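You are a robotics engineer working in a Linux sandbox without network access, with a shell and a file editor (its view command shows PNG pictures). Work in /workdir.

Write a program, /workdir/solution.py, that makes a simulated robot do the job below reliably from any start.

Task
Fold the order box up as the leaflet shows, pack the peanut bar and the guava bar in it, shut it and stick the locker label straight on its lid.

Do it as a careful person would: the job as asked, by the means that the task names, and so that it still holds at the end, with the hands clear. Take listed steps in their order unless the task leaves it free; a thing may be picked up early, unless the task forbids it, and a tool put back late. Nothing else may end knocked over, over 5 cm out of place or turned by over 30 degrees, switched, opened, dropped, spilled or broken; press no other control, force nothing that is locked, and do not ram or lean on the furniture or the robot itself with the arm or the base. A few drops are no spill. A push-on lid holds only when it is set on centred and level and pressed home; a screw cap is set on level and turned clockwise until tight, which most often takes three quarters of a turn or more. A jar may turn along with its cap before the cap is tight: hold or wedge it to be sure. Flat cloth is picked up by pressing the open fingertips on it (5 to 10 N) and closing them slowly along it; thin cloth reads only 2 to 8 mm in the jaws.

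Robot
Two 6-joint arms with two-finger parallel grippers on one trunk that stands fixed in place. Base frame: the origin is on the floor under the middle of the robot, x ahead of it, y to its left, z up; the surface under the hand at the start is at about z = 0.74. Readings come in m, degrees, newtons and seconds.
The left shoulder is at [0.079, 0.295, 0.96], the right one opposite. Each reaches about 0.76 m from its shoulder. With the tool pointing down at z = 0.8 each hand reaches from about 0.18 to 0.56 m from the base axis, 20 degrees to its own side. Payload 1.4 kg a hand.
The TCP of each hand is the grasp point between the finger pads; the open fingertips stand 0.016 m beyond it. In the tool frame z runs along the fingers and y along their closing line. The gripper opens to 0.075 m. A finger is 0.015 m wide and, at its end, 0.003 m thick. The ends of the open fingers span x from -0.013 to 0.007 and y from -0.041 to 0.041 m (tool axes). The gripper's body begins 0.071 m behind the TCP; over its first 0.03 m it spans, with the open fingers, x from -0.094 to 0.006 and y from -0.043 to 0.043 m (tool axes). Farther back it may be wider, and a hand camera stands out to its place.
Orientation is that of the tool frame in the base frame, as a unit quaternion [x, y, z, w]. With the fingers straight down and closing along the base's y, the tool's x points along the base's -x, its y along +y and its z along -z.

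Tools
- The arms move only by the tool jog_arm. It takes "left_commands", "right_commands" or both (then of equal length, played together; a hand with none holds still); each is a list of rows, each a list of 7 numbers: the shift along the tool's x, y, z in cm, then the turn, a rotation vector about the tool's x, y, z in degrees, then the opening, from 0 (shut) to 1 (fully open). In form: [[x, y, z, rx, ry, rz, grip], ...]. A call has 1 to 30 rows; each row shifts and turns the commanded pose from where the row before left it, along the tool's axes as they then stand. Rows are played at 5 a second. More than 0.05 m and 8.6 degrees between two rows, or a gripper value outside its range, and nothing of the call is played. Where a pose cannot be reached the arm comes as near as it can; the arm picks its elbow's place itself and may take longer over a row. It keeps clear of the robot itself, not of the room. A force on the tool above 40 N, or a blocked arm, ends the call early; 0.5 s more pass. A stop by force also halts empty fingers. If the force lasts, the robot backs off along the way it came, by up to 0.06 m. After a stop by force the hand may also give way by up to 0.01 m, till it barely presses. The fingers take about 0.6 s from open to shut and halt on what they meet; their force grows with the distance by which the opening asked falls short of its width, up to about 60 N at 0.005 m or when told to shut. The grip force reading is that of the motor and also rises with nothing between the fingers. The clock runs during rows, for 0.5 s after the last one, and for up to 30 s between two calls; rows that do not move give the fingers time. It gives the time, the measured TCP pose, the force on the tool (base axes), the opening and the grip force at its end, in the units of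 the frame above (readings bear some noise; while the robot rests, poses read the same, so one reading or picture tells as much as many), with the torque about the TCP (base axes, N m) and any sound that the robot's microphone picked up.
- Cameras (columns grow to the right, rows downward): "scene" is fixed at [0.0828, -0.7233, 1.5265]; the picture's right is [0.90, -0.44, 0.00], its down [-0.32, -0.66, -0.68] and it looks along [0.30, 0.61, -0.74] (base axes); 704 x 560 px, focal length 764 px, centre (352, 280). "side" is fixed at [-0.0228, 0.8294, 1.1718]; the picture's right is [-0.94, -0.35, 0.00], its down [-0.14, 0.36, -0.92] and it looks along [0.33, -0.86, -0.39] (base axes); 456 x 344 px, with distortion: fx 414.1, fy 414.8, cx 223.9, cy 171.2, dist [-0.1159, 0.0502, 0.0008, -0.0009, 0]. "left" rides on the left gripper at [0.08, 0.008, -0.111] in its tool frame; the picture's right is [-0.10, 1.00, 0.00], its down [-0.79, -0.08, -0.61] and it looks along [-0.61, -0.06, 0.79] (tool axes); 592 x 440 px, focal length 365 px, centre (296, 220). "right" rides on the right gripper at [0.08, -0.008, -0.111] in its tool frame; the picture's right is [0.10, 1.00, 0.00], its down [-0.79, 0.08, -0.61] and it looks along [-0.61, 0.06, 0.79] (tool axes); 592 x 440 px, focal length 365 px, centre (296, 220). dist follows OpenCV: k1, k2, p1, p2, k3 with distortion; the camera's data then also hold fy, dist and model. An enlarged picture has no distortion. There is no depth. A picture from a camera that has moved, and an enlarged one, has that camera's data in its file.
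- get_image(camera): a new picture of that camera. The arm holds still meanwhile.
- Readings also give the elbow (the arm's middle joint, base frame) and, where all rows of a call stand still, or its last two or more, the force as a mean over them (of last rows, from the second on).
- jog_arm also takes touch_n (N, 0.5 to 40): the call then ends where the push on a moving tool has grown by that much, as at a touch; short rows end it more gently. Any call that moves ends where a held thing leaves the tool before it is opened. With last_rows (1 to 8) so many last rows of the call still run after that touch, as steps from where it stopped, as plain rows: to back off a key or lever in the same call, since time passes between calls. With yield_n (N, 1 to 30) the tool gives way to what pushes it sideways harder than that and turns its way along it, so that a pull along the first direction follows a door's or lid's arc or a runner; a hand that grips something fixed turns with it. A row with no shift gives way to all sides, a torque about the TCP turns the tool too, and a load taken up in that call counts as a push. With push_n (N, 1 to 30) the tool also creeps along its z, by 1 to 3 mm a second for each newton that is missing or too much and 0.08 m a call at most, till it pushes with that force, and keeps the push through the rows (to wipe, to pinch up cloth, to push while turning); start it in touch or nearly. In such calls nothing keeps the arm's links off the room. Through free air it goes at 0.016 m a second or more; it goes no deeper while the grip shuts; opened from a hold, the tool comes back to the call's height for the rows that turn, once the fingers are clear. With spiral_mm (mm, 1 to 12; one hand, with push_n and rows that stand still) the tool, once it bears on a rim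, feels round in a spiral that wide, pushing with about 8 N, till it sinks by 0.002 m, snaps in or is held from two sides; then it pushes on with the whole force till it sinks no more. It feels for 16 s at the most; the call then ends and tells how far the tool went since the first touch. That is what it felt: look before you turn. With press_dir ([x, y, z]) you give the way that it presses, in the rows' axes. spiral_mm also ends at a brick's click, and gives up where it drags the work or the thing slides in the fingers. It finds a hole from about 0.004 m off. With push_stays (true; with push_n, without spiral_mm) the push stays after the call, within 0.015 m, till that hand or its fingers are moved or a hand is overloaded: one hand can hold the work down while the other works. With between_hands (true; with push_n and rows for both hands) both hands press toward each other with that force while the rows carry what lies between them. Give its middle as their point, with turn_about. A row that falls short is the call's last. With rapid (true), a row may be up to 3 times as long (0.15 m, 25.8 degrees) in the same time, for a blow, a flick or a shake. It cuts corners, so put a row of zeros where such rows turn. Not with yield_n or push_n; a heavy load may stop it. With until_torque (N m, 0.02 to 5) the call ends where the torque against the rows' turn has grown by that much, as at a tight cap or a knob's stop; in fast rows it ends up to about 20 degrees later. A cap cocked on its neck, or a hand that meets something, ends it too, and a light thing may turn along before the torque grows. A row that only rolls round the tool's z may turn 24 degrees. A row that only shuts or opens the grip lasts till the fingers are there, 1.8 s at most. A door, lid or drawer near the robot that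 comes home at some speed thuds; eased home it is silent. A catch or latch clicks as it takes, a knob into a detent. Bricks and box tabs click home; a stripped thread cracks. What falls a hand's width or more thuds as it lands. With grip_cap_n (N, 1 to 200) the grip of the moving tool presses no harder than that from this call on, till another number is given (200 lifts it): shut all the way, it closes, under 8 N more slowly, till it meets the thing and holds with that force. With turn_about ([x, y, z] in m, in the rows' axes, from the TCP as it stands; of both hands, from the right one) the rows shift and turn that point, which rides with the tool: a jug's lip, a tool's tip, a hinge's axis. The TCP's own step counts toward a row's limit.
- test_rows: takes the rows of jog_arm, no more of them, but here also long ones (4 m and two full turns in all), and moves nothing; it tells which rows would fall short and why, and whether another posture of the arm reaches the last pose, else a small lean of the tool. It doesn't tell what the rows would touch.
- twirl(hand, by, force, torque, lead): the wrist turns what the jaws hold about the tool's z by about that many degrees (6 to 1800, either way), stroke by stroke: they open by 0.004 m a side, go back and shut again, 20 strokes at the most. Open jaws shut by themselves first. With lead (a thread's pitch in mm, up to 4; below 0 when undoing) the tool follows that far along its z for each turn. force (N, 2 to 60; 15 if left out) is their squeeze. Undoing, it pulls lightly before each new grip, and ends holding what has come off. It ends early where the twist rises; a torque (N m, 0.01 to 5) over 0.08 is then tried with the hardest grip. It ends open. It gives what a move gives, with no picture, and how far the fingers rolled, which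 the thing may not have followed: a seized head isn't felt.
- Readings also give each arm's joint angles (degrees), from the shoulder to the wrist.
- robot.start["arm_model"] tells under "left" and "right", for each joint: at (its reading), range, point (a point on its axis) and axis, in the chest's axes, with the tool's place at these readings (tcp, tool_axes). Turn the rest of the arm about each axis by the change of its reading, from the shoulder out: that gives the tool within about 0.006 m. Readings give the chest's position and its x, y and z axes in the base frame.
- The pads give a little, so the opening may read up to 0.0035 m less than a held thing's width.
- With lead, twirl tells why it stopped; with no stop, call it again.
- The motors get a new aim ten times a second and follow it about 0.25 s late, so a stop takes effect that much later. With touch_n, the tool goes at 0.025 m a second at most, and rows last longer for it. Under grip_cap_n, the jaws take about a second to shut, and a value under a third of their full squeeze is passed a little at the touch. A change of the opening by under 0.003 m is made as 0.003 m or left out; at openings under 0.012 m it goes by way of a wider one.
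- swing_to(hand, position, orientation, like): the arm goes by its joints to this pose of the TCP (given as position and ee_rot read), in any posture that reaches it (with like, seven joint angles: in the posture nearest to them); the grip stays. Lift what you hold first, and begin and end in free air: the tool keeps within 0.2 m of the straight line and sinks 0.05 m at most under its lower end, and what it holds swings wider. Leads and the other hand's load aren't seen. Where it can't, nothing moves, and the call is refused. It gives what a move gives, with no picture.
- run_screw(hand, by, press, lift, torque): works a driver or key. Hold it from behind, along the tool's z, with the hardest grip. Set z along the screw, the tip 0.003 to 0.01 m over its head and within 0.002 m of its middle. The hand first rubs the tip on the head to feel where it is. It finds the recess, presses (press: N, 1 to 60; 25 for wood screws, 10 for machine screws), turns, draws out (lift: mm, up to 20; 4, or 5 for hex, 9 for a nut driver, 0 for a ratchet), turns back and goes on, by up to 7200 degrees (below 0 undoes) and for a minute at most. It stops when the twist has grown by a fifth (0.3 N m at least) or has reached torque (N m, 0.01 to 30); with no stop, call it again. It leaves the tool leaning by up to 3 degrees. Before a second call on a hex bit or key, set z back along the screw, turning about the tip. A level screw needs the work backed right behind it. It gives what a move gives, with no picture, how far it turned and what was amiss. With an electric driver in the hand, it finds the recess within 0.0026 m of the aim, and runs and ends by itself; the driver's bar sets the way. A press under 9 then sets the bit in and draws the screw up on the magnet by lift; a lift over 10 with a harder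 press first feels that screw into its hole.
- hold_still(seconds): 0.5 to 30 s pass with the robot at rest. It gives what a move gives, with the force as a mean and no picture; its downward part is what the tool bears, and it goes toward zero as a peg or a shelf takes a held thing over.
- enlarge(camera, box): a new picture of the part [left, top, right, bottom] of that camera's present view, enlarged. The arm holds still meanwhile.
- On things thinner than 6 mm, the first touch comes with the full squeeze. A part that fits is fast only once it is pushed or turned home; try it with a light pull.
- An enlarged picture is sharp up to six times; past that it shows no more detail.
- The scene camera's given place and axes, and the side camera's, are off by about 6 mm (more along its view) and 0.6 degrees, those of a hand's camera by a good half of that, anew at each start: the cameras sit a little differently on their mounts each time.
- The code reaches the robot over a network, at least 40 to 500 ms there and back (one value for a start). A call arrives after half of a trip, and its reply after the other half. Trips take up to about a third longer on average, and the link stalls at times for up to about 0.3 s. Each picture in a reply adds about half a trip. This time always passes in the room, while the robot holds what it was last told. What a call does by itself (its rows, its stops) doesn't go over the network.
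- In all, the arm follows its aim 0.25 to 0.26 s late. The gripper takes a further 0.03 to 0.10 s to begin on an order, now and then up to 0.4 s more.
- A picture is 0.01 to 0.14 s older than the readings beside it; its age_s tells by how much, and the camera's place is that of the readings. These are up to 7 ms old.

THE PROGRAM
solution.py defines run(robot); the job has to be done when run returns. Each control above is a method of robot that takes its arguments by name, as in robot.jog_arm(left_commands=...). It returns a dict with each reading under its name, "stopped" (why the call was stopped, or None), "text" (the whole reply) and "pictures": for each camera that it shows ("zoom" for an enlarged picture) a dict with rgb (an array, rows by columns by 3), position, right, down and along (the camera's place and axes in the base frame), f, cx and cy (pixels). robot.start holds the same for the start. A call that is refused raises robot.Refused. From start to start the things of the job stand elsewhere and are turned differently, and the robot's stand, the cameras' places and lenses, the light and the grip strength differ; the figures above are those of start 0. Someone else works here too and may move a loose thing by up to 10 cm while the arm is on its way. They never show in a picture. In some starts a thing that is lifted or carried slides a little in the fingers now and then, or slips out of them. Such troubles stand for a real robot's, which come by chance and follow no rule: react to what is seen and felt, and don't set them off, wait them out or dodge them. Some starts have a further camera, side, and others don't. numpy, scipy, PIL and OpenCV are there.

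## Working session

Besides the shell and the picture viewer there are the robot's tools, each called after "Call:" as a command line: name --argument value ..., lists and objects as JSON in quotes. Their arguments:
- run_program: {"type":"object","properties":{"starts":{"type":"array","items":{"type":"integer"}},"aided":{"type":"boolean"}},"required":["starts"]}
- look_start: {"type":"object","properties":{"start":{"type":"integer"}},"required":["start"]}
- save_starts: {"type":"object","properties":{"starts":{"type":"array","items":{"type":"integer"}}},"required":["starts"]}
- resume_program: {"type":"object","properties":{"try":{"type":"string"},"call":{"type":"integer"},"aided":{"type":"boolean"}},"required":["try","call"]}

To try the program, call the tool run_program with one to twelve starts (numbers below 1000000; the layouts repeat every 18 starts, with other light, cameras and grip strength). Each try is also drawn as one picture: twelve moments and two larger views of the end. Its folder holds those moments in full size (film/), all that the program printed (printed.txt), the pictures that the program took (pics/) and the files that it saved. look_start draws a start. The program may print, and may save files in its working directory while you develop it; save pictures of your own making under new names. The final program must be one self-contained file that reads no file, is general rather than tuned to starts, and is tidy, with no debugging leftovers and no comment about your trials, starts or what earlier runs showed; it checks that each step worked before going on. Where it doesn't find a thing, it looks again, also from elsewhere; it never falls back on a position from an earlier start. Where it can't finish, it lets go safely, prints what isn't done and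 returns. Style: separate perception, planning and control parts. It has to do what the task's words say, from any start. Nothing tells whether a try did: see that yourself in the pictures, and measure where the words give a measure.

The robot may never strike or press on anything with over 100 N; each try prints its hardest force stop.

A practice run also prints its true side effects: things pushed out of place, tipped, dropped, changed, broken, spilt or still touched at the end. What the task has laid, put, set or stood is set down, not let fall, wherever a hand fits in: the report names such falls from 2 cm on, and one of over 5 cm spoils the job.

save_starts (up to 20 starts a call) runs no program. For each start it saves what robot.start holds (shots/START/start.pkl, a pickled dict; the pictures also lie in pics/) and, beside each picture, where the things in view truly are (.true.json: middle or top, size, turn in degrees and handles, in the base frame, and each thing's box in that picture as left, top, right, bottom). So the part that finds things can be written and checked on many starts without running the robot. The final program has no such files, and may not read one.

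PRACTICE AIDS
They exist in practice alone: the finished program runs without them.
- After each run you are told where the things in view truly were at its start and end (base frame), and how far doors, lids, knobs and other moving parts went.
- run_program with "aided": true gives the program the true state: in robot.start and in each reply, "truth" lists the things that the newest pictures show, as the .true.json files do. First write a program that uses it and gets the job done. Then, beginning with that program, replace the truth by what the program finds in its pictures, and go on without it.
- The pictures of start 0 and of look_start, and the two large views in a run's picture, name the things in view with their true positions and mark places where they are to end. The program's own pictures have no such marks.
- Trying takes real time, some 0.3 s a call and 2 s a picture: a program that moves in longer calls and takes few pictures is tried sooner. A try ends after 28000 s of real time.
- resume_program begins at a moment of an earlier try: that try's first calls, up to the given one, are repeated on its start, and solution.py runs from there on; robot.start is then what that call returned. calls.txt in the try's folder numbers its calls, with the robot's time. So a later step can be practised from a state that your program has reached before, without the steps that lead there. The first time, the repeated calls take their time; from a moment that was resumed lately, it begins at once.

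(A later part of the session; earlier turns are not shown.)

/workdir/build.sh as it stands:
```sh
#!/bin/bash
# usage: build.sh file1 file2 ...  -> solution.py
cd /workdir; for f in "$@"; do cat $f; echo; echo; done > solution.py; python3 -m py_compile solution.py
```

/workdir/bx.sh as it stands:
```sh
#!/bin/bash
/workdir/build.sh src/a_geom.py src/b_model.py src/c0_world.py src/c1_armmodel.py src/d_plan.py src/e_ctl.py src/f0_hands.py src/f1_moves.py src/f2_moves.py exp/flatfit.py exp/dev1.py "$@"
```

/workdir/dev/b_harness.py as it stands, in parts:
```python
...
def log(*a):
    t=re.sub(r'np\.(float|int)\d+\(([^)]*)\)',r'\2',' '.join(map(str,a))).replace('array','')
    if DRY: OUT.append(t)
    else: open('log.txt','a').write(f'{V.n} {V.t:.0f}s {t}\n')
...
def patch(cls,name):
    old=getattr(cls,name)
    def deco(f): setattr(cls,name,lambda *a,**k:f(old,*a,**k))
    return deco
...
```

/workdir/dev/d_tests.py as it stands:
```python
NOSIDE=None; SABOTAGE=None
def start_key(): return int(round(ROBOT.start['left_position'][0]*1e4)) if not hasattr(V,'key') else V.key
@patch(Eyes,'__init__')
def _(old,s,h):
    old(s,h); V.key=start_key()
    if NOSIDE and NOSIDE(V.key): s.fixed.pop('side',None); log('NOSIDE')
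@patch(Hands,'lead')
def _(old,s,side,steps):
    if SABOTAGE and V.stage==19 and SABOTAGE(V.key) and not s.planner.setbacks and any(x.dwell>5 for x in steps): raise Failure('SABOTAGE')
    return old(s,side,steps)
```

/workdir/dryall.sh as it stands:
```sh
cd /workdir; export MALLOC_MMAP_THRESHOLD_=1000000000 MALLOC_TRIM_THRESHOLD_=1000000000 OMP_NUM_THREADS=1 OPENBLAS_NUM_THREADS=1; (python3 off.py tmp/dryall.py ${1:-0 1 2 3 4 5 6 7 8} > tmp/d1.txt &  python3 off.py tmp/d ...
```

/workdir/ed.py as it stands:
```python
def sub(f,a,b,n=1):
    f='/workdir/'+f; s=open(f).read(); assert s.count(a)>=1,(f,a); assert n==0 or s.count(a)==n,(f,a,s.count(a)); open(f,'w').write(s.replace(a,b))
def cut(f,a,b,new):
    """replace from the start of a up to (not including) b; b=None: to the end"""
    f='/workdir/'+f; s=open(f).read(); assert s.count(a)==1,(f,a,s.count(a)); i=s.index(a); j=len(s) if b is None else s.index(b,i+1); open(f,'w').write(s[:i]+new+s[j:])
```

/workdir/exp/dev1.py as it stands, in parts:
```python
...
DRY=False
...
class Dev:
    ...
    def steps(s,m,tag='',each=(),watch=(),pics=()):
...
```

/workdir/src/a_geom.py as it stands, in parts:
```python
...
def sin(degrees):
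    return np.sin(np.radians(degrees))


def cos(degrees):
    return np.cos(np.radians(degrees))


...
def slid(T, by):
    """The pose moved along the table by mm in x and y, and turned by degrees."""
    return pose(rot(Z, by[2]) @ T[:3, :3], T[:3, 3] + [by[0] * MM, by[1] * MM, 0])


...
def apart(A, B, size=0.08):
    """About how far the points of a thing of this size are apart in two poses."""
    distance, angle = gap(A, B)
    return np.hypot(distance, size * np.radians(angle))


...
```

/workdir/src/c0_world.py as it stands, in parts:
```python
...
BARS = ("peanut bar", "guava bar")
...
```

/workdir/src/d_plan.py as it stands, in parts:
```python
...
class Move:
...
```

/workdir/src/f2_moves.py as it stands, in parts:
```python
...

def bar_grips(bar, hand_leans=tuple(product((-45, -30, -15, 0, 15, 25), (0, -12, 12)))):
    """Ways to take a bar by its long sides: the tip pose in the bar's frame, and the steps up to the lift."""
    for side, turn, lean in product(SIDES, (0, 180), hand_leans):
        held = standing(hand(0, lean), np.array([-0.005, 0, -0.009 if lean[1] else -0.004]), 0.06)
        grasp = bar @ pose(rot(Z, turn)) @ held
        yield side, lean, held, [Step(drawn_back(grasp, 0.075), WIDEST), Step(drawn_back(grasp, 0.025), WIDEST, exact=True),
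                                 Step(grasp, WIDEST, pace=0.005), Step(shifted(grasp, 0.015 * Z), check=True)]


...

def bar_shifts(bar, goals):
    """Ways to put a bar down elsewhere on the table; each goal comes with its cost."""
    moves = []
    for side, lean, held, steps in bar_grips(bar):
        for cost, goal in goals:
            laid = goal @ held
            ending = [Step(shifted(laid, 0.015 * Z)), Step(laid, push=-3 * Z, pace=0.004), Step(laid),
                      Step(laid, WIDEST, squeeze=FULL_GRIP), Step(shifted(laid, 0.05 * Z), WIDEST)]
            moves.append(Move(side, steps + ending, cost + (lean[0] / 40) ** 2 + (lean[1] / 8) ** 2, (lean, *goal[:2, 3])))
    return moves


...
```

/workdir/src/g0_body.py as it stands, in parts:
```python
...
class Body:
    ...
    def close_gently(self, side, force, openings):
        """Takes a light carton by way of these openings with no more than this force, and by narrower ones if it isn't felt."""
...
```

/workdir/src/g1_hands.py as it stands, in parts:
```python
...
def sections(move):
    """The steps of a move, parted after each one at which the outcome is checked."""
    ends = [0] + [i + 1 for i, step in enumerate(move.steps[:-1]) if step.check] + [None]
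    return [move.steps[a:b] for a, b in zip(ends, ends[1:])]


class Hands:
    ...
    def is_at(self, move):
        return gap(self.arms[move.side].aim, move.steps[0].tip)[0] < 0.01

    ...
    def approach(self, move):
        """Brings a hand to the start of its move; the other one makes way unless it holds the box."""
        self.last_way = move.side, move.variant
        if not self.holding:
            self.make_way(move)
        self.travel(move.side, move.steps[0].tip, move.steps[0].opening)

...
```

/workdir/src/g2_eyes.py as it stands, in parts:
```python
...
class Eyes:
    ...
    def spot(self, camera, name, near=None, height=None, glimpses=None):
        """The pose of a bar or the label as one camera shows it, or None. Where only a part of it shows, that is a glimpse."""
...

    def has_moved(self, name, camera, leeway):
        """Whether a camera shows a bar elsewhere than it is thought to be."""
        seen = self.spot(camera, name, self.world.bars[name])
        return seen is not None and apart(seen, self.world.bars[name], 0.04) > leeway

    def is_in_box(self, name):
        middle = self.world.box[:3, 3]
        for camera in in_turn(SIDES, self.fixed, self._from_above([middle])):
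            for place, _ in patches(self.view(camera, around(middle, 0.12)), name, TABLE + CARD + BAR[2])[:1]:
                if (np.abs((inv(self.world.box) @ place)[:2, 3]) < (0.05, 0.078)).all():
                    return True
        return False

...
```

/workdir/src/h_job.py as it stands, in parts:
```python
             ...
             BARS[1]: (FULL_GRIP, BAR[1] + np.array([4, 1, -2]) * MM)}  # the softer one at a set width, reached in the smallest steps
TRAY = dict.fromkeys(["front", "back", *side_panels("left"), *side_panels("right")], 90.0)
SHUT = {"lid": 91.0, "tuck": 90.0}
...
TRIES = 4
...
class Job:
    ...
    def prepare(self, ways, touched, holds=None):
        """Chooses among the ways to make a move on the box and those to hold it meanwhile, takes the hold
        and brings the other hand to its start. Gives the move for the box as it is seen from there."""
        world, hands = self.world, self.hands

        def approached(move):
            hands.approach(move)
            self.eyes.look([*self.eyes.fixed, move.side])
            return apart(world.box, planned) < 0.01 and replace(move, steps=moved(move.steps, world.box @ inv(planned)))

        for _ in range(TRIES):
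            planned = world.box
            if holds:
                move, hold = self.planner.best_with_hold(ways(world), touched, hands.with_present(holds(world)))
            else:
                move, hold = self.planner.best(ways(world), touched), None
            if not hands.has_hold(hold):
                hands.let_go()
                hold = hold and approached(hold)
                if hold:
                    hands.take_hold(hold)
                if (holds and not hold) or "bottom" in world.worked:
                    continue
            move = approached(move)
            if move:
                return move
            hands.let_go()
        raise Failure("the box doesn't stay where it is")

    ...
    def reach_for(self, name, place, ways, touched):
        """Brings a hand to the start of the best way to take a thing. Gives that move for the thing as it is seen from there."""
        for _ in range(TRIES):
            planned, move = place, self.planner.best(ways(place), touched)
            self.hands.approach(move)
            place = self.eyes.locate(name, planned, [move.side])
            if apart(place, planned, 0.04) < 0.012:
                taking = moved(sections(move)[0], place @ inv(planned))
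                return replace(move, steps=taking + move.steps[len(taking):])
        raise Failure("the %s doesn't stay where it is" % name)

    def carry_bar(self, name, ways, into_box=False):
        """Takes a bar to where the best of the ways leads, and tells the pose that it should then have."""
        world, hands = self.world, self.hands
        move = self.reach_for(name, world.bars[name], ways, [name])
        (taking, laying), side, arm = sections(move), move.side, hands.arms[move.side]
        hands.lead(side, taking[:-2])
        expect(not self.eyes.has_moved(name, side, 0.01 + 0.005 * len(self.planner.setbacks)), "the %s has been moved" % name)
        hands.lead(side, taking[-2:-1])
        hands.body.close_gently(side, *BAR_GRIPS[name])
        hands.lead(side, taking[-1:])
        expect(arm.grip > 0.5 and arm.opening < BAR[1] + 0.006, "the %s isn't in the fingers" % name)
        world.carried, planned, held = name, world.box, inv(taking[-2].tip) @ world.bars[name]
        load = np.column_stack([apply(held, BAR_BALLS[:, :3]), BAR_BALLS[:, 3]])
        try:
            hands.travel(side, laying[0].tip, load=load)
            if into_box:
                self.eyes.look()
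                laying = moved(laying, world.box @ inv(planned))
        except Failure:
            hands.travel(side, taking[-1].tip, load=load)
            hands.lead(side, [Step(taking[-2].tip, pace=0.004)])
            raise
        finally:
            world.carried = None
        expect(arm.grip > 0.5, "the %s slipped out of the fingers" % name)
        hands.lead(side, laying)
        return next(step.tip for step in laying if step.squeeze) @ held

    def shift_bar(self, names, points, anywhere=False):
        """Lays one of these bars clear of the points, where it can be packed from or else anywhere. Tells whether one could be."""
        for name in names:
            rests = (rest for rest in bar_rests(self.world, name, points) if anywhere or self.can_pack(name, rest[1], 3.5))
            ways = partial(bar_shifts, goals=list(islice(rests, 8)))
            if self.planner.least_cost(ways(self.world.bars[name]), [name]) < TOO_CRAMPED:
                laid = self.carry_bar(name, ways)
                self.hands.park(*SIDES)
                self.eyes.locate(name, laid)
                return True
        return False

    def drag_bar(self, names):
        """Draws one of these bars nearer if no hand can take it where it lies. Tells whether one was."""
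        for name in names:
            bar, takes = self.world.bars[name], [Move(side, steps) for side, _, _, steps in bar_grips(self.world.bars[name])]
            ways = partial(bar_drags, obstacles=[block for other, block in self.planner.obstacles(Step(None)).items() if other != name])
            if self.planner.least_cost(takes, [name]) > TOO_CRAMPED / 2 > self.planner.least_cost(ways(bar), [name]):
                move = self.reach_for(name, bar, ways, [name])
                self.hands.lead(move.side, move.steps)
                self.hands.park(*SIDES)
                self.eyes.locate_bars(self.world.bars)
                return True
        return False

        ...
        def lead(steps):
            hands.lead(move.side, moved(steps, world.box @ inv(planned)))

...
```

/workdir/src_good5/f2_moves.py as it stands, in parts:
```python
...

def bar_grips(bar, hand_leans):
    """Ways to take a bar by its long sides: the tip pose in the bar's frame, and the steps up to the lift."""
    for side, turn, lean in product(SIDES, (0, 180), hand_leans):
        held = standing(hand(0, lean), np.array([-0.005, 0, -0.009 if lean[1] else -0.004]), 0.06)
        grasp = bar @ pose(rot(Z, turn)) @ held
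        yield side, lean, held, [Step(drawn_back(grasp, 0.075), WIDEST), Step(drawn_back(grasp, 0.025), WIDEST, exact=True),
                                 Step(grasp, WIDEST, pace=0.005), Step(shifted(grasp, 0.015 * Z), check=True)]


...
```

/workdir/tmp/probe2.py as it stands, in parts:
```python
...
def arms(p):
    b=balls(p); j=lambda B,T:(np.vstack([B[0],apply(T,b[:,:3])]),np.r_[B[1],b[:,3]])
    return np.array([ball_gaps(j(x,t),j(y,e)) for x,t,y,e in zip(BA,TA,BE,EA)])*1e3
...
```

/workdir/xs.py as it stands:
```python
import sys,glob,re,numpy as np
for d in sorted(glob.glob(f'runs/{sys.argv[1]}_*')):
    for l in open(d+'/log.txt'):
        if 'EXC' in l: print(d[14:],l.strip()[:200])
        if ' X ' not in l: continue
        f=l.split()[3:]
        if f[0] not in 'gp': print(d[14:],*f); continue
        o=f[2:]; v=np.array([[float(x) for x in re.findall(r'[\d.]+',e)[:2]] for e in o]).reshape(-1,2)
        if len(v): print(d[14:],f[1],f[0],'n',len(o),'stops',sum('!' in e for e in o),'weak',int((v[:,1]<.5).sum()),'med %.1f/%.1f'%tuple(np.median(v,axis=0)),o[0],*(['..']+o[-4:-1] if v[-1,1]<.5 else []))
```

```bash
cd /workdir; sed -n '/== 1/,$p' runs/143_start231/log.txt | cut -c1-210 | head -60; for s in 33 30 32; do grep -h "spot" runs/143_start$s/log.txt | cut -c1-120; echo; done
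```

```text
52 56s == 1 breaking the creases (real 62 cpu 6)
52 56s  # bar_shifts L ((0, 0), 0.44600000000000006, 0.3650000000000001) c0.1 
54 74s    spot left peanut bar 439,366,-86.5 E-1.6,0.8,0.6 z-2
58 76s    spot left peanut bar None
66 88s   FAIL the peanut bar isn't in the fingers ['break_creases', 'place_blank', 'shift_bar', 'carry_bar']
75 96s    look 0.98 box 446,84,-7.2
78 96s    spot scene peanut bar 511,406,-83.1 E-1.1,1.3,0.0 z0
79 96s    spot scene guava bar 638,305,-88.8 E-0.6,1.7,0.4 z0
79 96s  # bar_shifts L ((-15, -12), 0.5959999999999999, 0.265) c3.1 
81 113s    spot left guava bar 638,303,-88.9 E-0.4,-0.0,0.2 z-2
83 116s    spot left guava bar 637,303,-88.6 E-1.2,0.7,0.5 z-1
87 121s   >> stopped in row 2 (left hand): the held thing left the tool; the commanded pose is now the measured one
93 129s    regain left -5,1,-7 
100 142s    spot scene guava bar 591,263,-1.0 E-0.3,0.5,-0.9 z1
104 142s  # first_folds L (-50, 1, 0) c3.2  | hold R (100, -75, 1.5) c0.4  margin2
107 152s    regain right 8,-8,-8 
125 175s    look 0.94 TILT8 bottom=8
138 210s    look 0.93 TILT34 bottom=34 front=50
145 222s    look 0.93 box 384,34,-0.4 bottom=0 front=46 back=30?
145 222s STOPPED
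145 222s end real 309 cpu 36 pics 72
60 63s    spot left guava bar None
61 63s    spot scene guava bar 642,302,-88.9 E-0.6,0.6,0.3 z0
68 80s    spot scene peanut bar 444,364,-86.8 E-1.3,1.1,0.5 z0
71 80s    spot scene guava bar 604,319,-105.5 E-0.6,1.2,-0.3 z0
73 96s    spot left peanut bar 443,363,-86.8 E-1.7,0.0,0.5 z-2
75 98s    spot left peanut bar 445,363,-86.5 E-0.7,0.1,0.7 z-1
86 118s    spot scene peanut bar 444,363,-0.4 E-1.2,1.1,-0.2 z1

9 8s    spot scene label None
10 8s    spot side label None
60 78s    spot scene label 563,-238,19.0 E1.4,-2.9,0.0 z0
68 85s    spot left guava bar None
69 85s    spot scene guava bar 574,396,-66.1 E-1.0,1.4,-1.0 z0
76 102s    spot scene peanut bar 456,428,-17.1 E0.0,2.0,1.0 z1
77 102s    spot scene guava bar 550,361,-46.6 E-0.1,1.0,-0.5 z0

9 8s    spot scene label None
58 72s    spot scene label None
65 79s    spot left guava bar None
66 79s    spot scene guava bar 665,249,-19.4 E0.4,0.1,0.6 z0
71 94s    spot scene peanut bar 456,456,58.8 E1.0,0.6,0.8 z1
72 94s    spot scene guava bar 627,266,-7.2 E-1.6,-1.0,1.8 z1
```

```bash
cd /workdir && sed -n 83,93p runs/143_start231/calls.txt | cut -c1-200; python3 xs.py 142 | sort -k2,3; python3 - <<'E'
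import glob,re,collections,numpy as np
for d in sorted(glob.glob('runs/142_*')):
    for l in open(d+'/log.txt'):
        if ' X g' not in l: continue
        f=l.split()[3:]; o=f[2:]
        v=np.array([[float(x) for x in re.findall(r'[\d.]+',e)] +['!' in e] for e in o]).reshape(-1,4)
        if len(v)>20:
            print(d[14:],f[1],sorted(collections.Counter(v[v[:,3]==0,2].tolist()).items()),'| stops',sorted(collections.Counter(v[v[:,3]==1,2].tolist()).items()))
            print('    open',np.percentile(v[:,0],[0,5,25,50,75,95,100]).round(1),'force',np.percentile(v[:,1],[0,5,25,50,75,95,100]).round(1))
E
```

```text
83 115.9 s enlarge
84 117.6 s jog_arm
85 118.6 s jog_arm
86 119.6 s jog_arm
87 121.2 s jog_arm
88 122.0 s jog_arm
89 123.0 s jog_arm
90 123.9 s jog_arm
91 124.9 s jog_arm
92 128.5 s jog_arm
93 129.3 s swing_to
216 A g n 100 stops 32 weak 0 med 50.4/3.5 50.4/3.5(1.3)
219 A g n 4 stops 1 weak 3 med 49.5/0.1 49.0/6.1(1.4) .. 49.0/6.1(1.4) 49.5/0.0!(1.2) 49.5/0.0(1.4)
236 A g n 100 stops 5 weak 0 med 50.6/3.2 50.6/2.3(1.4)
216 A p n 100 stops 0 weak 0 med 50.7/4.3 50.7/3.7(1.3)
219 A p n 100 stops 69 weak 0 med 49.8/6.1 49.8/5.8!(1.9)
236 A p n 79 stops 8 weak 4 med 50.6/4.6 50.7/3.4(1.4) .. 49.9/1.0(1.4) 49.9/0.2(1.3) 49.9/0.3(1.4)
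217 B g n 100 stops 3 weak 0 med 49.7/5.8 49.0/8.4!(1.7)
221 B g n 5 stops 3 weak 3 med 48.9/0.1 48.5/11.0!(1.8) .. 48.5/11.1!(1.8) 49.3/0.1!(1.3) 48.9/0.0(1.5)
234 B g n 99 stops 58 weak 3 med 48.7/8.3 48.6/8.7!(1.6) .. 49.5/5.4(1.2) 49.2/0.2!(1.7) 49.0/0.0(1.3)
217 B p n 5 stops 1 weak 3 med 48.8/0.4 49.9/6.6(1.4) .. 50.0/7.2(1.4) 48.6/0.0!(1.8) 48.8/0.4(1.2)
221 B p n 12 stops 1 weak 7 med 48.7/0.2 50.0/7.5(2.3) .. 48.5/0.7(1.3) 48.7/0.3(1.2) 48.7/0.1(1.2)
234 B p n 3 stops 1 weak 3 med 49.0/0.1 48.8/0.1!(1.5) .. 48.8/0.1!(1.5) 49.0/0.3(1.1)
218 C g n 9 stops 3 weak 3 med 49.0/4.4 48.8/7.4!(1.6) .. 49.5/4.8(1.1) 49.0/0.1!(1.6) 49.0/0.2(1.3)
226 C g n 35 stops 9 weak 3 med 49.5/5.3 48.8/8.3!(1.7) .. 49.5/5.6(1.0) 48.5/0.1!(1.0) 48.5/0.0(1.0)
235 C g n 10 stops 7 weak 3 med 48.8/9.1 48.8/9.5!(1.5) .. 48.8/9.7!(1.4) 49.3/0.0(1.7) 49.0/0.1(1.0)
218 C p n 4 stops 1 weak 3 med 48.9/0.1 49.1/9.1(1.3) .. 49.1/9.1(1.3) 48.9/0.1!(1.7) 48.9/0.0(1.1)
226 C p n 5 stops 1 weak 3 med 49.0/0.2 49.3/9.9(0.9) .. 49.3/9.1(1.4) 49.0/0.2!(1.5) 48.8/0.2(1.0)
235 C p n 4 stops 1 weak 3 med 49.0/0.1 49.3/10.6(1.4) .. 49.3/10.6(1.4) 49.1/0.1!(1.7) 49.0/0.1(1.2)
216 A [(1.2, 8), (1.3, 43), (1.4, 14), (1.8, 2), (1.9, 1)] | stops [(1.4, 1), (1.7, 2), (1.8, 13), (1.9, 15), (2.1, 1)]
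    open [49.2 49.5 50.1 50.4 50.4 50.4 50.7] force [2.1 2.6 3.  3.4 4.1 6.4 7.1]
217 B [(1.1, 1), (1.2, 33), (1.3, 14), (1.4, 40), (1.5, 6), (1.6, 2), (1.7, 1)] | stops [(1.7, 2), (1.8, 1)]
    open [48.8 49.5 49.7 49.7 49.7 49.7 49.9] force [4.9 5.3 5.5 5.8 6.  6.3 8.7]
226 C [(0.9, 9), (1.0, 15), (1.2, 2)] | stops [(1.0, 2), (1.1, 1), (1.5, 3), (1.6, 1), (1.7, 2)]
    open [48.5 48.5 48.9 49.5 49.6 49.6 49.6] force [0.  0.1 4.8 5.3 6.  8.3 8.6]
234 B [(1.0, 11), (1.1, 3), (1.2, 12), (1.3, 11), (1.4, 4)] | stops [(1.0, 1), (1.1, 2), (1.2, 1), (1.4, 1), (1.5, 16), (1.6, 26), (1.7, 6), (1.8, 1), (1.9, 2), (2.0, 2)]
    open [48.2 48.2 48.5 48.7 49.4 49.5 49.6] force [ 0.   4.6  5.4  8.3  9.  10.9 11.3]
236 A [(1.3, 44), (1.4, 49), (1.5, 2)] | stops [(1.9, 2), (2.0, 3)]
    open [49.3 50.2 50.2 50.6 50.6 50.6 50.7] force [2.1 2.5 2.9 3.2 3.6 4.3 7.2]
```

```bash
cd /workdir; cat exp/e62.py | cut -c1-250; for d in runs/110_*; do grep " X \|EXC" $d/log.txt | cut -c1-420 | head -4; done | head -12; grep -h "bar_shifts" runs/1[12]*/log.txt | grep -v ", 0), " | wc -l; grep "bar_shifts" runs/10[3-9]*/log.txt runs/1[12]*/log.txt | grep -v ", 0), " | cut -c1-75
```

```text
def main(job):
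    job.attempt(*job.stages()[0]); V.stage=1; w,h=job.world,job.hands; b=h.body; name='guava bar'
    ways=lambda bar: bar_shifts(bar,[(0,bar)]); side='left'; a=h.arms[side]
    def g(ops,cap=None,dx=0.):
        t=V.t; r=b.call('jog_arm',**{side+'_commands':[[dx*(-1)**i]+[0.]*5+[o/75] for i,o in enumerate(ops)]},**({'grip_cap_n':cap} if cap else {})); a.aimed_opening=ops[-1]/1000
        return r[side+'_opening']*1e3,r[side+'_finger_force'],r['t']-t,bool(r['stopped'])
    for _ in range(3):
        move,w.bars[name]=job.reach_for(name,w.bars[name],ways,[name]); taking,laying=sections(move); side=move.side; a=h.arms[side]
        h.lead(side,taking[:3]); job.eyes.view(side)
        if np.linalg.norm((truething(name)-w.bars[name])[:2,3])<.009: break
        h.lead(side,taking[1::-1]); w.bars[name]=job.eyes.locate(name,w.bars[name])
    W=52.; M=[('P',5,1.5),('Q',23,1.5),('R',5,2),('S',10,1.2),('T',2,1.5)]
    for k in range(14):
        o=[]
        for i in range(5):
            tag,pre,less=M[(i+V.key)%5]
            p=g([W+pre]*2); r=g([W-less]*3)
            o.append('%s%.1f/%.1f%s'%(tag,*r[:2],'!'*r[3]))
            if k%7==3:
                h.lead(side,[Step(shifted(taking[2].tip,.025*Z),a.aimed_opening)]); job.eyes.view(side); t=V.truth[name]; o.append('up%.0f,t%d,%.1f/%.1f'%((t['centre'][2]-.748)*1e3,t['tilt'],a.opening*1e3,a.grip))
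                h.lead(side,[Step(taking[2].tip,a.aimed_opening,pace=.004)])
            if r[1]<.4: W-=1.5; o.append('W%.1f'%W)
        log('X',' '.join(o))
    g([75]*2)
166 242s X 51.6 4,2,-0 52.1/0.3 52.1/0.2 52.1/0.1 52.1/0.1 52.1/0.1 52.1/0.1 52.1/0.0 51.3/0.6 51.3/0.6 51.6/0.6 51.6/1.1 51.8/0.7 52.1/0.4 52.1/0.1 52.1/0.6 52.1/0.1 52.1/0.0 52.1/0.0 52.1/0.0 52.1/0.1 52.1/0.0 52.1/0.1 52.1/0.1 52.1/0.1 52.1/0.1 52.1/0.1 52.1/0.0 52.1/0.1 52.1/0.1 51.3/1.1 51.6/1.0 51.6/0.8 51.6/1.0 51.8/0.8 52.1/0.6 52.1/0.5 52.1/0.0 52.1/0.1 52.1/0.1 52.1/0.1 52.1/0.0 52.1/0.0 52.1/0.1 52.1/0.0 5
266 365s X 51.2 4,1,-0 51.3/0.0 51.3/0.2 51.3/0.1 51.3/0.0 51.3/0.0 51.3/0.1 51.3/0.1 51.3/0.0 51.3/0.1 51.3/0.0 51.3/0.0 51.3/0.1 51.3/0.0 51.3/0.1 51.3/0.0 51.3/0.1 51.3/0.0 51.3/0.0 51.3/0.0 51.3/0.2 51.3/0.0 51.3/0.1 51.3/0.1 51.3/0.1 51.3/0.0 51.3/0.1 51.3/0.2 51.3/0.0 51.3/0.0 51.3/0.1 51.3/0.1 51.3/0.0 51.3/0.1 51.3/0.0 51.3/0.1 51.3/0.0 51.3/0.0 51.3/0.1 51.3/0.1 51.3/0.0 51.3/0.0 51.3/0.0 51.3/0.1 51.3/0.0 5
326 440s X 51 4,2,-0 51.3/0.1 51.3/0.1 51.3/0.1 51.3/0.1 51.3/0.1 51.3/0.1 51.3/0.1 51.3/0.0 51.3/0.0 51.3/0.0 51.3/0.1 51.3/0.1 51.3/0.1 51.3/0.0 51.3/0.1 51.3/0.0 51.3/0.0 51.3/0.1 51.3/0.2 51.3/0.1 51.3/0.0 51.3/0.1 51.3/0.0 51.3/0.0 51.3/0.1 51.3/0.0 51.3/0.1 51.3/0.1 51.3/0.1 51.3/0.1
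170 209s X 51.6 -3,-1,-2 52.1/0.2 51.8/0.1 51.8/1.0 51.8/0.6 51.8/0.1 51.5/0.3 51.8/0.6 51.8/0.6 51.8/0.7 51.5/0.6 51.8/1.2 51.8/0.8 51.8/0.8 51.8/0.9 51.8/0.8 52.1/0.2 51.8/0.1 51.5/0.0 52.1/0.1 52.1/0.1 51.8/0.1 51.5/0.0 52.1/0.0 52.1/0.0 52.1/0.6 51.8/0.0 51.2/0.2 52.1/0.4 51.8/0.0 51.5/0.0 51.2/0.0 52.1/0.2 51.8/0.0 51.5/0.1 52.1/0.1 51.5/0.2 51.2/0.3 51.8/0.0 51.5/0.1 51.2/0.1 51.8/0.0 51.5/0.0 51.0/0.1 51.8/0.3
270 314s X 51.2 -3,-1,-3 51.0/0.1 51.5/0.0 51.2/0.1 51.0/0.3 50.7/0.0 51.5/0.1 51.0/0.2 50.7/0.0 51.2/0.0 51.0/0.0 51.5/0.0 51.0/0.1 51.5/0.0 51.2/0.4 51.0/0.1 51.5/0.3 51.5/0.1 51.2/0.0 51.0/0.1 51.5/0.0 51.5/0.0 51.2/0.0 51.0/0.0 51.5/0.0 51.2/0.3 51.2/0.0 51.0/0.1 51.5/0.2 51.2/0.2 51.0/0.3 51.0/0.0 51.5/0.0 51.2/0.1 51.0/0.5 50.7/0.0 51.5/0.0 51.0/0.1 51.5/0.1 51.0/0.0 51.5/0.1 51.2/0.0 50.7/0.0 51.2/0.0 51.0/0.1
330 379s X 51 -6,-3,-2 51.0/0.1 51.5/0.7 51.2/0.1 50.7/0.3 50.7/0.0 51.5/0.1 51.0/0.0 50.7/0.1 51.5/0.2 51.0/0.1 50.4/0.1 51.0/0.1 50.4/0.0 51.0/0.1 51.5/0.1 51.0/0.1 51.2/0.1 50.7/0.3 51.2/0.1 50.7/0.0 51.2/0.1 51.0/0.1 50.4/0.0 50.4/0.0 51.0/0.1 50.7/0.0 51.5/0.3 51.0/0.2 50.7/0.0 51.0/0.1
164 218s X 51.6 0,1,-2 52.2/0.2 51.3/1.2 51.3/0.2 51.6/0.7 51.6/0.6 51.9/0.9 51.9/0.6 51.9/0.2 51.9/0.1 51.9/0.1 51.9/0.1 51.9/0.1 51.9/0.4 51.9/0.1 51.9/0.0 51.9/0.2 51.9/0.0 51.9/0.0 51.9/0.2 51.9/0.0 51.9/0.2 51.9/0.0 51.9/0.0 51.9/0.0 51.9/0.0 51.9/0.1 51.9/0.2 51.9/0.1 51.9/0.0 51.9/0.1 51.9/0.0 51.9/0.1 51.9/0.1 51.9/0.0 51.9/0.1 51.9/0.1 51.9/0.2 51.9/0.1 51.9/0.1 51.9/0.0 51.9/0.0 51.9/0.0 51.9/0.1 51.9/0.1 5
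264 337s X 51.2 -0,1,-2 51.3/1.3 51.6/0.1 51.6/0.1 51.6/0.0 51.6/0.1 51.6/0.1 51.6/0.1 51.6/0.0 51.6/0.1 51.6/0.1 51.6/0.0 51.6/0.1 51.6/0.1 51.6/0.1 51.6/0.1 51.6/0.1 51.6/0.1 51.6/0.0 51.6/0.0 51.6/0.0 51.6/0.1 51.6/0.0 51.6/0.1 51.6/0.0 51.6/0.0 51.6/0.0 51.6/0.0 51.6/0.1 51.6/0.0 51.6/0.2 51.6/0.0 51.6/0.1 51.6/0.1 51.6/0.1 51.6/0.1 51.6/0.1 51.6/0.1 51.6/0.0 51.6/0.0 51.6/0.0 51.6/0.0 51.6/0.1 51.6/0.1 51.6/0.0 
324 410s X 51 -0,1,-2 50.8/0.1 50.8/0.0 50.8/0.0 50.8/0.1 50.8/0.1 50.8/0.1 50.8/0.1 50.8/0.0 50.8/0.1 50.8/0.0 50.8/0.0 50.8/0.1 50.8/0.1 50.8/0.1 50.8/0.1 50.8/0.0 50.8/0.1 50.8/0.0 50.8/0.1 50.8/0.1 50.8/0.0 50.8/0.1 50.8/0.0 50.8/0.1 50.8/0.0 50.8/0.1 50.8/0.0 50.8/0.1 50.8/0.1 50.8/0.2
172 258s X 51.6 -0,1,-1 51.2/0.0 51.2/0.0 51.2/0.0 51.2/0.2 51.2/0.1 51.2/0.0 51.2/0.1 51.2/0.1 51.2/0.0 51.2/0.0 51.2/0.0 51.2/0.1 51.2/0.0 51.2/0.0 51.2/0.0 51.2/0.1 51.2/0.0 51.2/0.0 51.2/0.0 51.2/0.0 51.2/0.1 51.2/0.0 51.2/0.1 51.2/0.0 51.2/0.0 51.2/0.2 51.2/0.0 51.2/0.1 51.2/0.1 51.2/0.0 51.2/0.1 51.2/0.0 51.2/0.2 51.2/0.1 51.2/0.0 51.2/0.0 51.2/0.0 51.2/0.1 51.2/0.0 51.2/0.1 51.2/0.0 51.2/0.1 51.2/0.0 51.2/0.1 
272 394s X 51.2 -0,1,-1 51.2/0.1 51.2/0.0 51.2/0.0 51.2/0.1 51.2/0.0 51.2/0.1 51.2/0.0 51.2/0.0 51.2/0.0 51.2/0.1 51.2/0.1 51.2/0.1 51.2/0.1 51.2/0.1 51.2/0.0 51.2/0.1 51.2/0.0 51.2/0.1 51.2/0.2 51.2/0.0 51.2/0.0 51.2/0.1 51.2/0.0 51.2/0.2 51.2/0.0 51.2/0.0 51.2/0.1 51.2/0.1 51.2/0.1 51.2/0.0 51.2/0.0 51.2/0.0 51.2/0.0 51.2/0.0 51.2/0.0 51.2/0.0 51.2/0.1 51.2/0.0 51.2/0.0 51.2/0.0 51.2/0.0 51.2/0.0 51.2/0.2 51.2/0.1 
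332 477s X 51 -0,1,-1 51.2/0.1 51.2/0.0 51.2/0.1 51.2/0.1 51.2/0.1 51.2/0.1 51.2/0.1 51.2/0.1 51.2/0.1 51.2/0.0 51.2/0.1 51.2/0.0 51.2/0.1 51.2/0.0 51.2/0.1 51.2/0.1 51.2/0.0 51.2/0.1 51.2/0.2 51.2/0.0 51.2/0.0 51.2/0.0 51.2/0.1 51.2/0.0 51.2/0.0 51.2/0.0 51.2/0.1 51.2/0.0 51.2/0.0 51.2/0.2
3
runs/103_start87/log.txt:52 70s  # bar_shifts L ((-15, -12), 0.593999999999
runs/103_start87/log.txt:70 135s  # bar_shifts L ((-15, 12), 0.593999999999
runs/103_start87/log.txt:73 170s  # bar_shifts L ((-15, -12), 0.59399999999
runs/103_start87/log.txt:89 200s  # bar_shifts L ((-15, -12), 0.59399999999
runs/103_start89/log.txt:83 130s  # bar_shifts L ((25, -12), 0.32, 0.515000
runs/104_start105/log.txt:69 94s  # bar_shifts L ((-15, -12), 0.59599999999
runs/107_start105/log.txt:89 134s  # bar_shifts L ((-15, -12), 0.5959999999
runs/107_start125/log.txt:94 154s  # bar_shifts L ((25, -12), 0.37999999999
runs/119_start159/log.txt:71 100s  # bar_shifts L ((-15, -12), 0.5939999999
runs/119_start161/log.txt:101 168s  # bar_shifts L ((25, -12), 0.3799999999
runs/124_start159/log.txt:69 94s  # bar_shifts L ((-15, -12), 0.59199999999
```

```bash
cd /workdir && cat exp/e70.py | cut -c1-300; cat runs/121_*/printed.txt runs/121_*/log.txt 2>/dev/null | cut -c1-260 | head -30; grep " X g" runs/142_start216/log.txt | cut -c1-700;  grep " X p" runs/142_start219/log.txt | cut -c1-500
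```

```text
import pickle
def run(robot):
    def f(o,n=1,**k):
        t=T[0]; r=robot.jog_arm(left_commands=[[0.]*6+[o/75]]*n,**k); T[0]=r['t']
        return r['left_opening']*1e3,r['t']-t
    T=[0]; out=[]
    for rep in range(14):
        for d in (0.3,0.6,1,1.5,2,2.6,3.05,3.3,3.6,4,5,6,7,8.4,12,20):
            f(75); a=f(62); b=f(62-d); c=f(62-d,2); out.append((d,a,b,c))
    pickle.dump(out,open('out.pkl','wb'))
694 1101s X g A 50.4/3.5(1.3) 49.5/5.8!(1.8) 50.1/4.1(1.3) 50.4/3.1(1.3) 50.4/3.2(1.8) 50.4/3.2(1.2) 50.4/2.5(1.3) 50.4/3.4(1.3) 50.4/3.2(1.3) 49.5/6.4!(1.8) 50.1/3.9!(1.8) 50.4/2.7(1.3) 50.4/3.0(1.3) 49.8/5.5!(1.9) 50.4/3.8(1.3) 50.4/3.5(1.8) 50.4/3.1(1.2) 50.4/3.6(1.3) 49.8/5.4!(1.9) 50.4/3.6(1.4) 50.4/2.9(1.3) 50.4/3.2(1.2) 49.5/6.4!(1.8) 50.4/3.5(1.4) 50.4/2.9(1.3) 50.4/2.5(1.4) 50.4/3.0(1.3) 50.4/3.1(1.3) 49.5/5.3!(1.9) 50.1/3.7!(1.9) 50.4/3.4(1.4) 50.4/3.1(1.2) 50.1/3.8!(1.4) 50.4/3.2(1.9) 50.4/3.2(1.4) 50.4/3.0(1.3) 50.4/2.9(1.3) 50.4/3.0(1.2) 50.7/3.3(1.4) 50.1/3.6!(1.8) 50.4/2.6(1.3) 50.4/3.5(1.3) 50.4/2.9(1.3) 49.5/6.2!(1.9) 50.4/2.6(1.3) 49.2/7.0!(1.8) 50.4/3.6(1.3) 49.5/5.5!(1.8)
732 1218s X p A 49.8/5.8!(1.9) 50.5/4.0(1.4) 49.8/5.9!(1.8) 50.5/3.2(1.4) 49.8/6.0!(1.9) 48.8/12.2!(1.9) 49.8/6.6!(2.0) 49.5/8.2(1.3) 49.8/6.5!(2.1) 50.0/5.7!(1.9) 49.8/6.1!(1.8) 50.5/4.0(1.4) 49.8/6.6!(1.7) 50.5/4.1(1.4) 49.8/6.0!(1.9) 50.5/3.8(1.3) 49.5/7.7!(1.8) 49.5/7.5!(1.9) 49.8/6.2!(1.9) 49.5/6.8!(1.8) 50.3/4.0(1.4) 49.5/8.6!(2.0) 49.5/7.1!(2.0) 49.8/6.2!(1.8) 50.5/4.4(1.4) 50.3/3.9(1.3) 49.8/6.3!(1.9) 49.8/6.2!(1.9) 50.5/3.9(1.4) 49.8/5.8!(1.9) 50.5/3.7(1.3) 49.8/6.4!(1.9) 50.0/6.4!(1.9)
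```

```bash
cd /workdir && python3 - <<'E'
from ed import *
cut('src/g2_eyes.py','    def has_moved(','    def is_in_box(','''    def is_in_place(self, name, camera):
        """Whether a camera shows a bar where it is thought to be."""
        seen = self.spot(camera, name, self.world.bars[name])
        return seen is not None and apart(seen, self.world.bars[name], 0.04) < 0.008

''')
sub('src/f2_moves.py','''def bar_grips(bar, hand_leans=tuple(product((-45, -30, -15, 0, 15, 25), (0, -12, 12)))):''','''def bar_grips(bar, hand_leans):''')
sub('src/f2_moves.py','''def bar_shifts(bar, goals):''','''def bar_shifts(bar, goals, hand_leans):''')
sub('src/f2_moves.py','''bar_grips(bar):''','''bar_grips(bar, hand_leans):''')
sub('src/h_job.py','''TRAY = dict''','''BAR_LEANS = {name: list(product((-45, -30, -15, 0, 15, 25), tilts))
             for name, tilts in zip(BARS, [(0, -12, 12), (0,)])}  # tilted fingers at a set width would crush the softer bar
TRAY = dict''')
sub('src/h_job.py','''            if apart(place, planned, 0.04) < 0.012:
                taking''','''            if apart(place, planned, 0.04) < 0.012:
                if not self.hands.is_at(move):
                    self.hands.approach(move)
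                taking''')
cut('src/h_job.py','    def carry_bar(','        hands.body.close_gently(','''    def reach_for_bar(self, name, ways):
        """Brings the open fingers close over a bar, once more if it isn't seen in its place from there."""
        for _ in range(2):
            move = self.reach_for(name, self.world.bars[name], ways, [name])
            self.hands.lead(move.side, move.steps[:2])
            if self.eyes.is_in_place(name, move.side):
                break
        return move

    def carry_bar(self, name, ways, into_box=False):
        """Takes a bar to where the best of the ways leads, and tells the pose that it should then have."""
        world, hands, move = self.world, self.hands, self.reach_for_bar(name, ways)
        (taking, laying), side, arm = sections(move), move.side, hands.arms[move.side]
        hands.lead(side, taking[2:-1])
''')
sub('src/h_job.py','''goals=list(islice(rests, 8)))''','''goals=list(islice(rests, 8)), hand_leans=BAR_LEANS[name])''')
sub('src/h_job.py','''            bar, takes = self.world.bars[name], [Move(side, steps) for side, _, _, steps in bar_grips(self.world.bars[name])]
''','''            bar = self.world.bars[name]
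            takes = [Move(side, steps) for side, _, _, steps in bar_grips(bar, BAR_LEANS[name])]
''')
sub('src/h_job.py','''        for _ in range(3):
            if not (self.can_pack''','''        for _ in range(TRIES):
            if not (self.can_pack''')
open('dev/d_tests.py','a').write('''@patch(Job,'drag_bar')
def _(old,s,names):
    r=old(s,names)
    if r and DRY: h=s.hands.last_way[1][0]; n=names[-1]; s.world.bars[n]=slid(s.world.bars[n],(-41*cos(h),-41*sin(h),0)); log('  DRAGGED FAIL',n)
    return r
''')
E
sed -n '/def pack/,/del world/p' src/h_job.py; time ./dryall.sh "15 17 14" "11 12 3"; grep -h "bar_" tmp/dry15.txt | cut -c1-120
```

```text
    def pack(self, name):
        world = self.world
        self.take_box_to(work_place(world))
        self.eyes.locate_bars(world.bars)
        footprint = around(world.corners(), 0.04) * [1, 1, 0] + TABLE * Z
        for _ in range(TRIES):
            if not (self.can_pack(name, world.bars[name]) or self.shift_bar([name], footprint) or self.drag_bar([name])):
                self.shift_bar(reversed(world.bars), footprint, anywhere=True)
        self.carry_bar(name, partial(bar_packs, world, across=ACROSS[name]), into_box=True)
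        expect(self.eyes.is_in_box(name), "the %s isn't seen in the box" % name)
        del world.bars[name]
S15 shifts 2 boxto 2 slides 0 t=1164 calls 435
    DRAGGED FAIL guava bar
S17 shifts 2 boxto 6 slides 1 t=1180 calls 449
   # bar_shifts L ((25, -12), 0.37999999999999995, 0.5150000000000002) c5.3 gb:4@7 margin6
S14 shifts 0 boxto 2 slides 1 t=1064 calls 395
S11 shifts 0 boxto 6 slides 1 t=1119 calls 423
S12 shifts 0 boxto 5 slides 1 t=1104 calls 417
S3 shifts 0 boxto 4 slides 0 t=1060 calls 401
 # bar_shifts L ((0, 0), 0.45200000000000007, 0.3650000000000001) c0.2 
 # bar_packs L (-36, 0) c2.8 rfe:5@10 rt:2@10 ri:2@10
 # bar_drags L (0, 35) c0.5 
 # bar_drags L (0, 35) c0.5 
 # bar_shifts L ((0, 0), 0.512, 0.31500000000000006) c0.4 
 # bar_packs L (-36, 0) c2.8 lfe:5@10 lt:2@10 li:2@10
real	2m8.398s
user	4m3.652s
sys	0m0.189s
```

```bash
cd /workdir && ./build.sh src/*.py && python3 -m pyflakes solution.py 2>/dev/null | head; cp -r src src_good6 && cp solution.py solution_good6.py && md5sum solution.py; awk 'length>150' solution.py | wc -l
```

```text
b982b697cc5ea9d5ac77da4d3bf25dcb  solution.py
1
```

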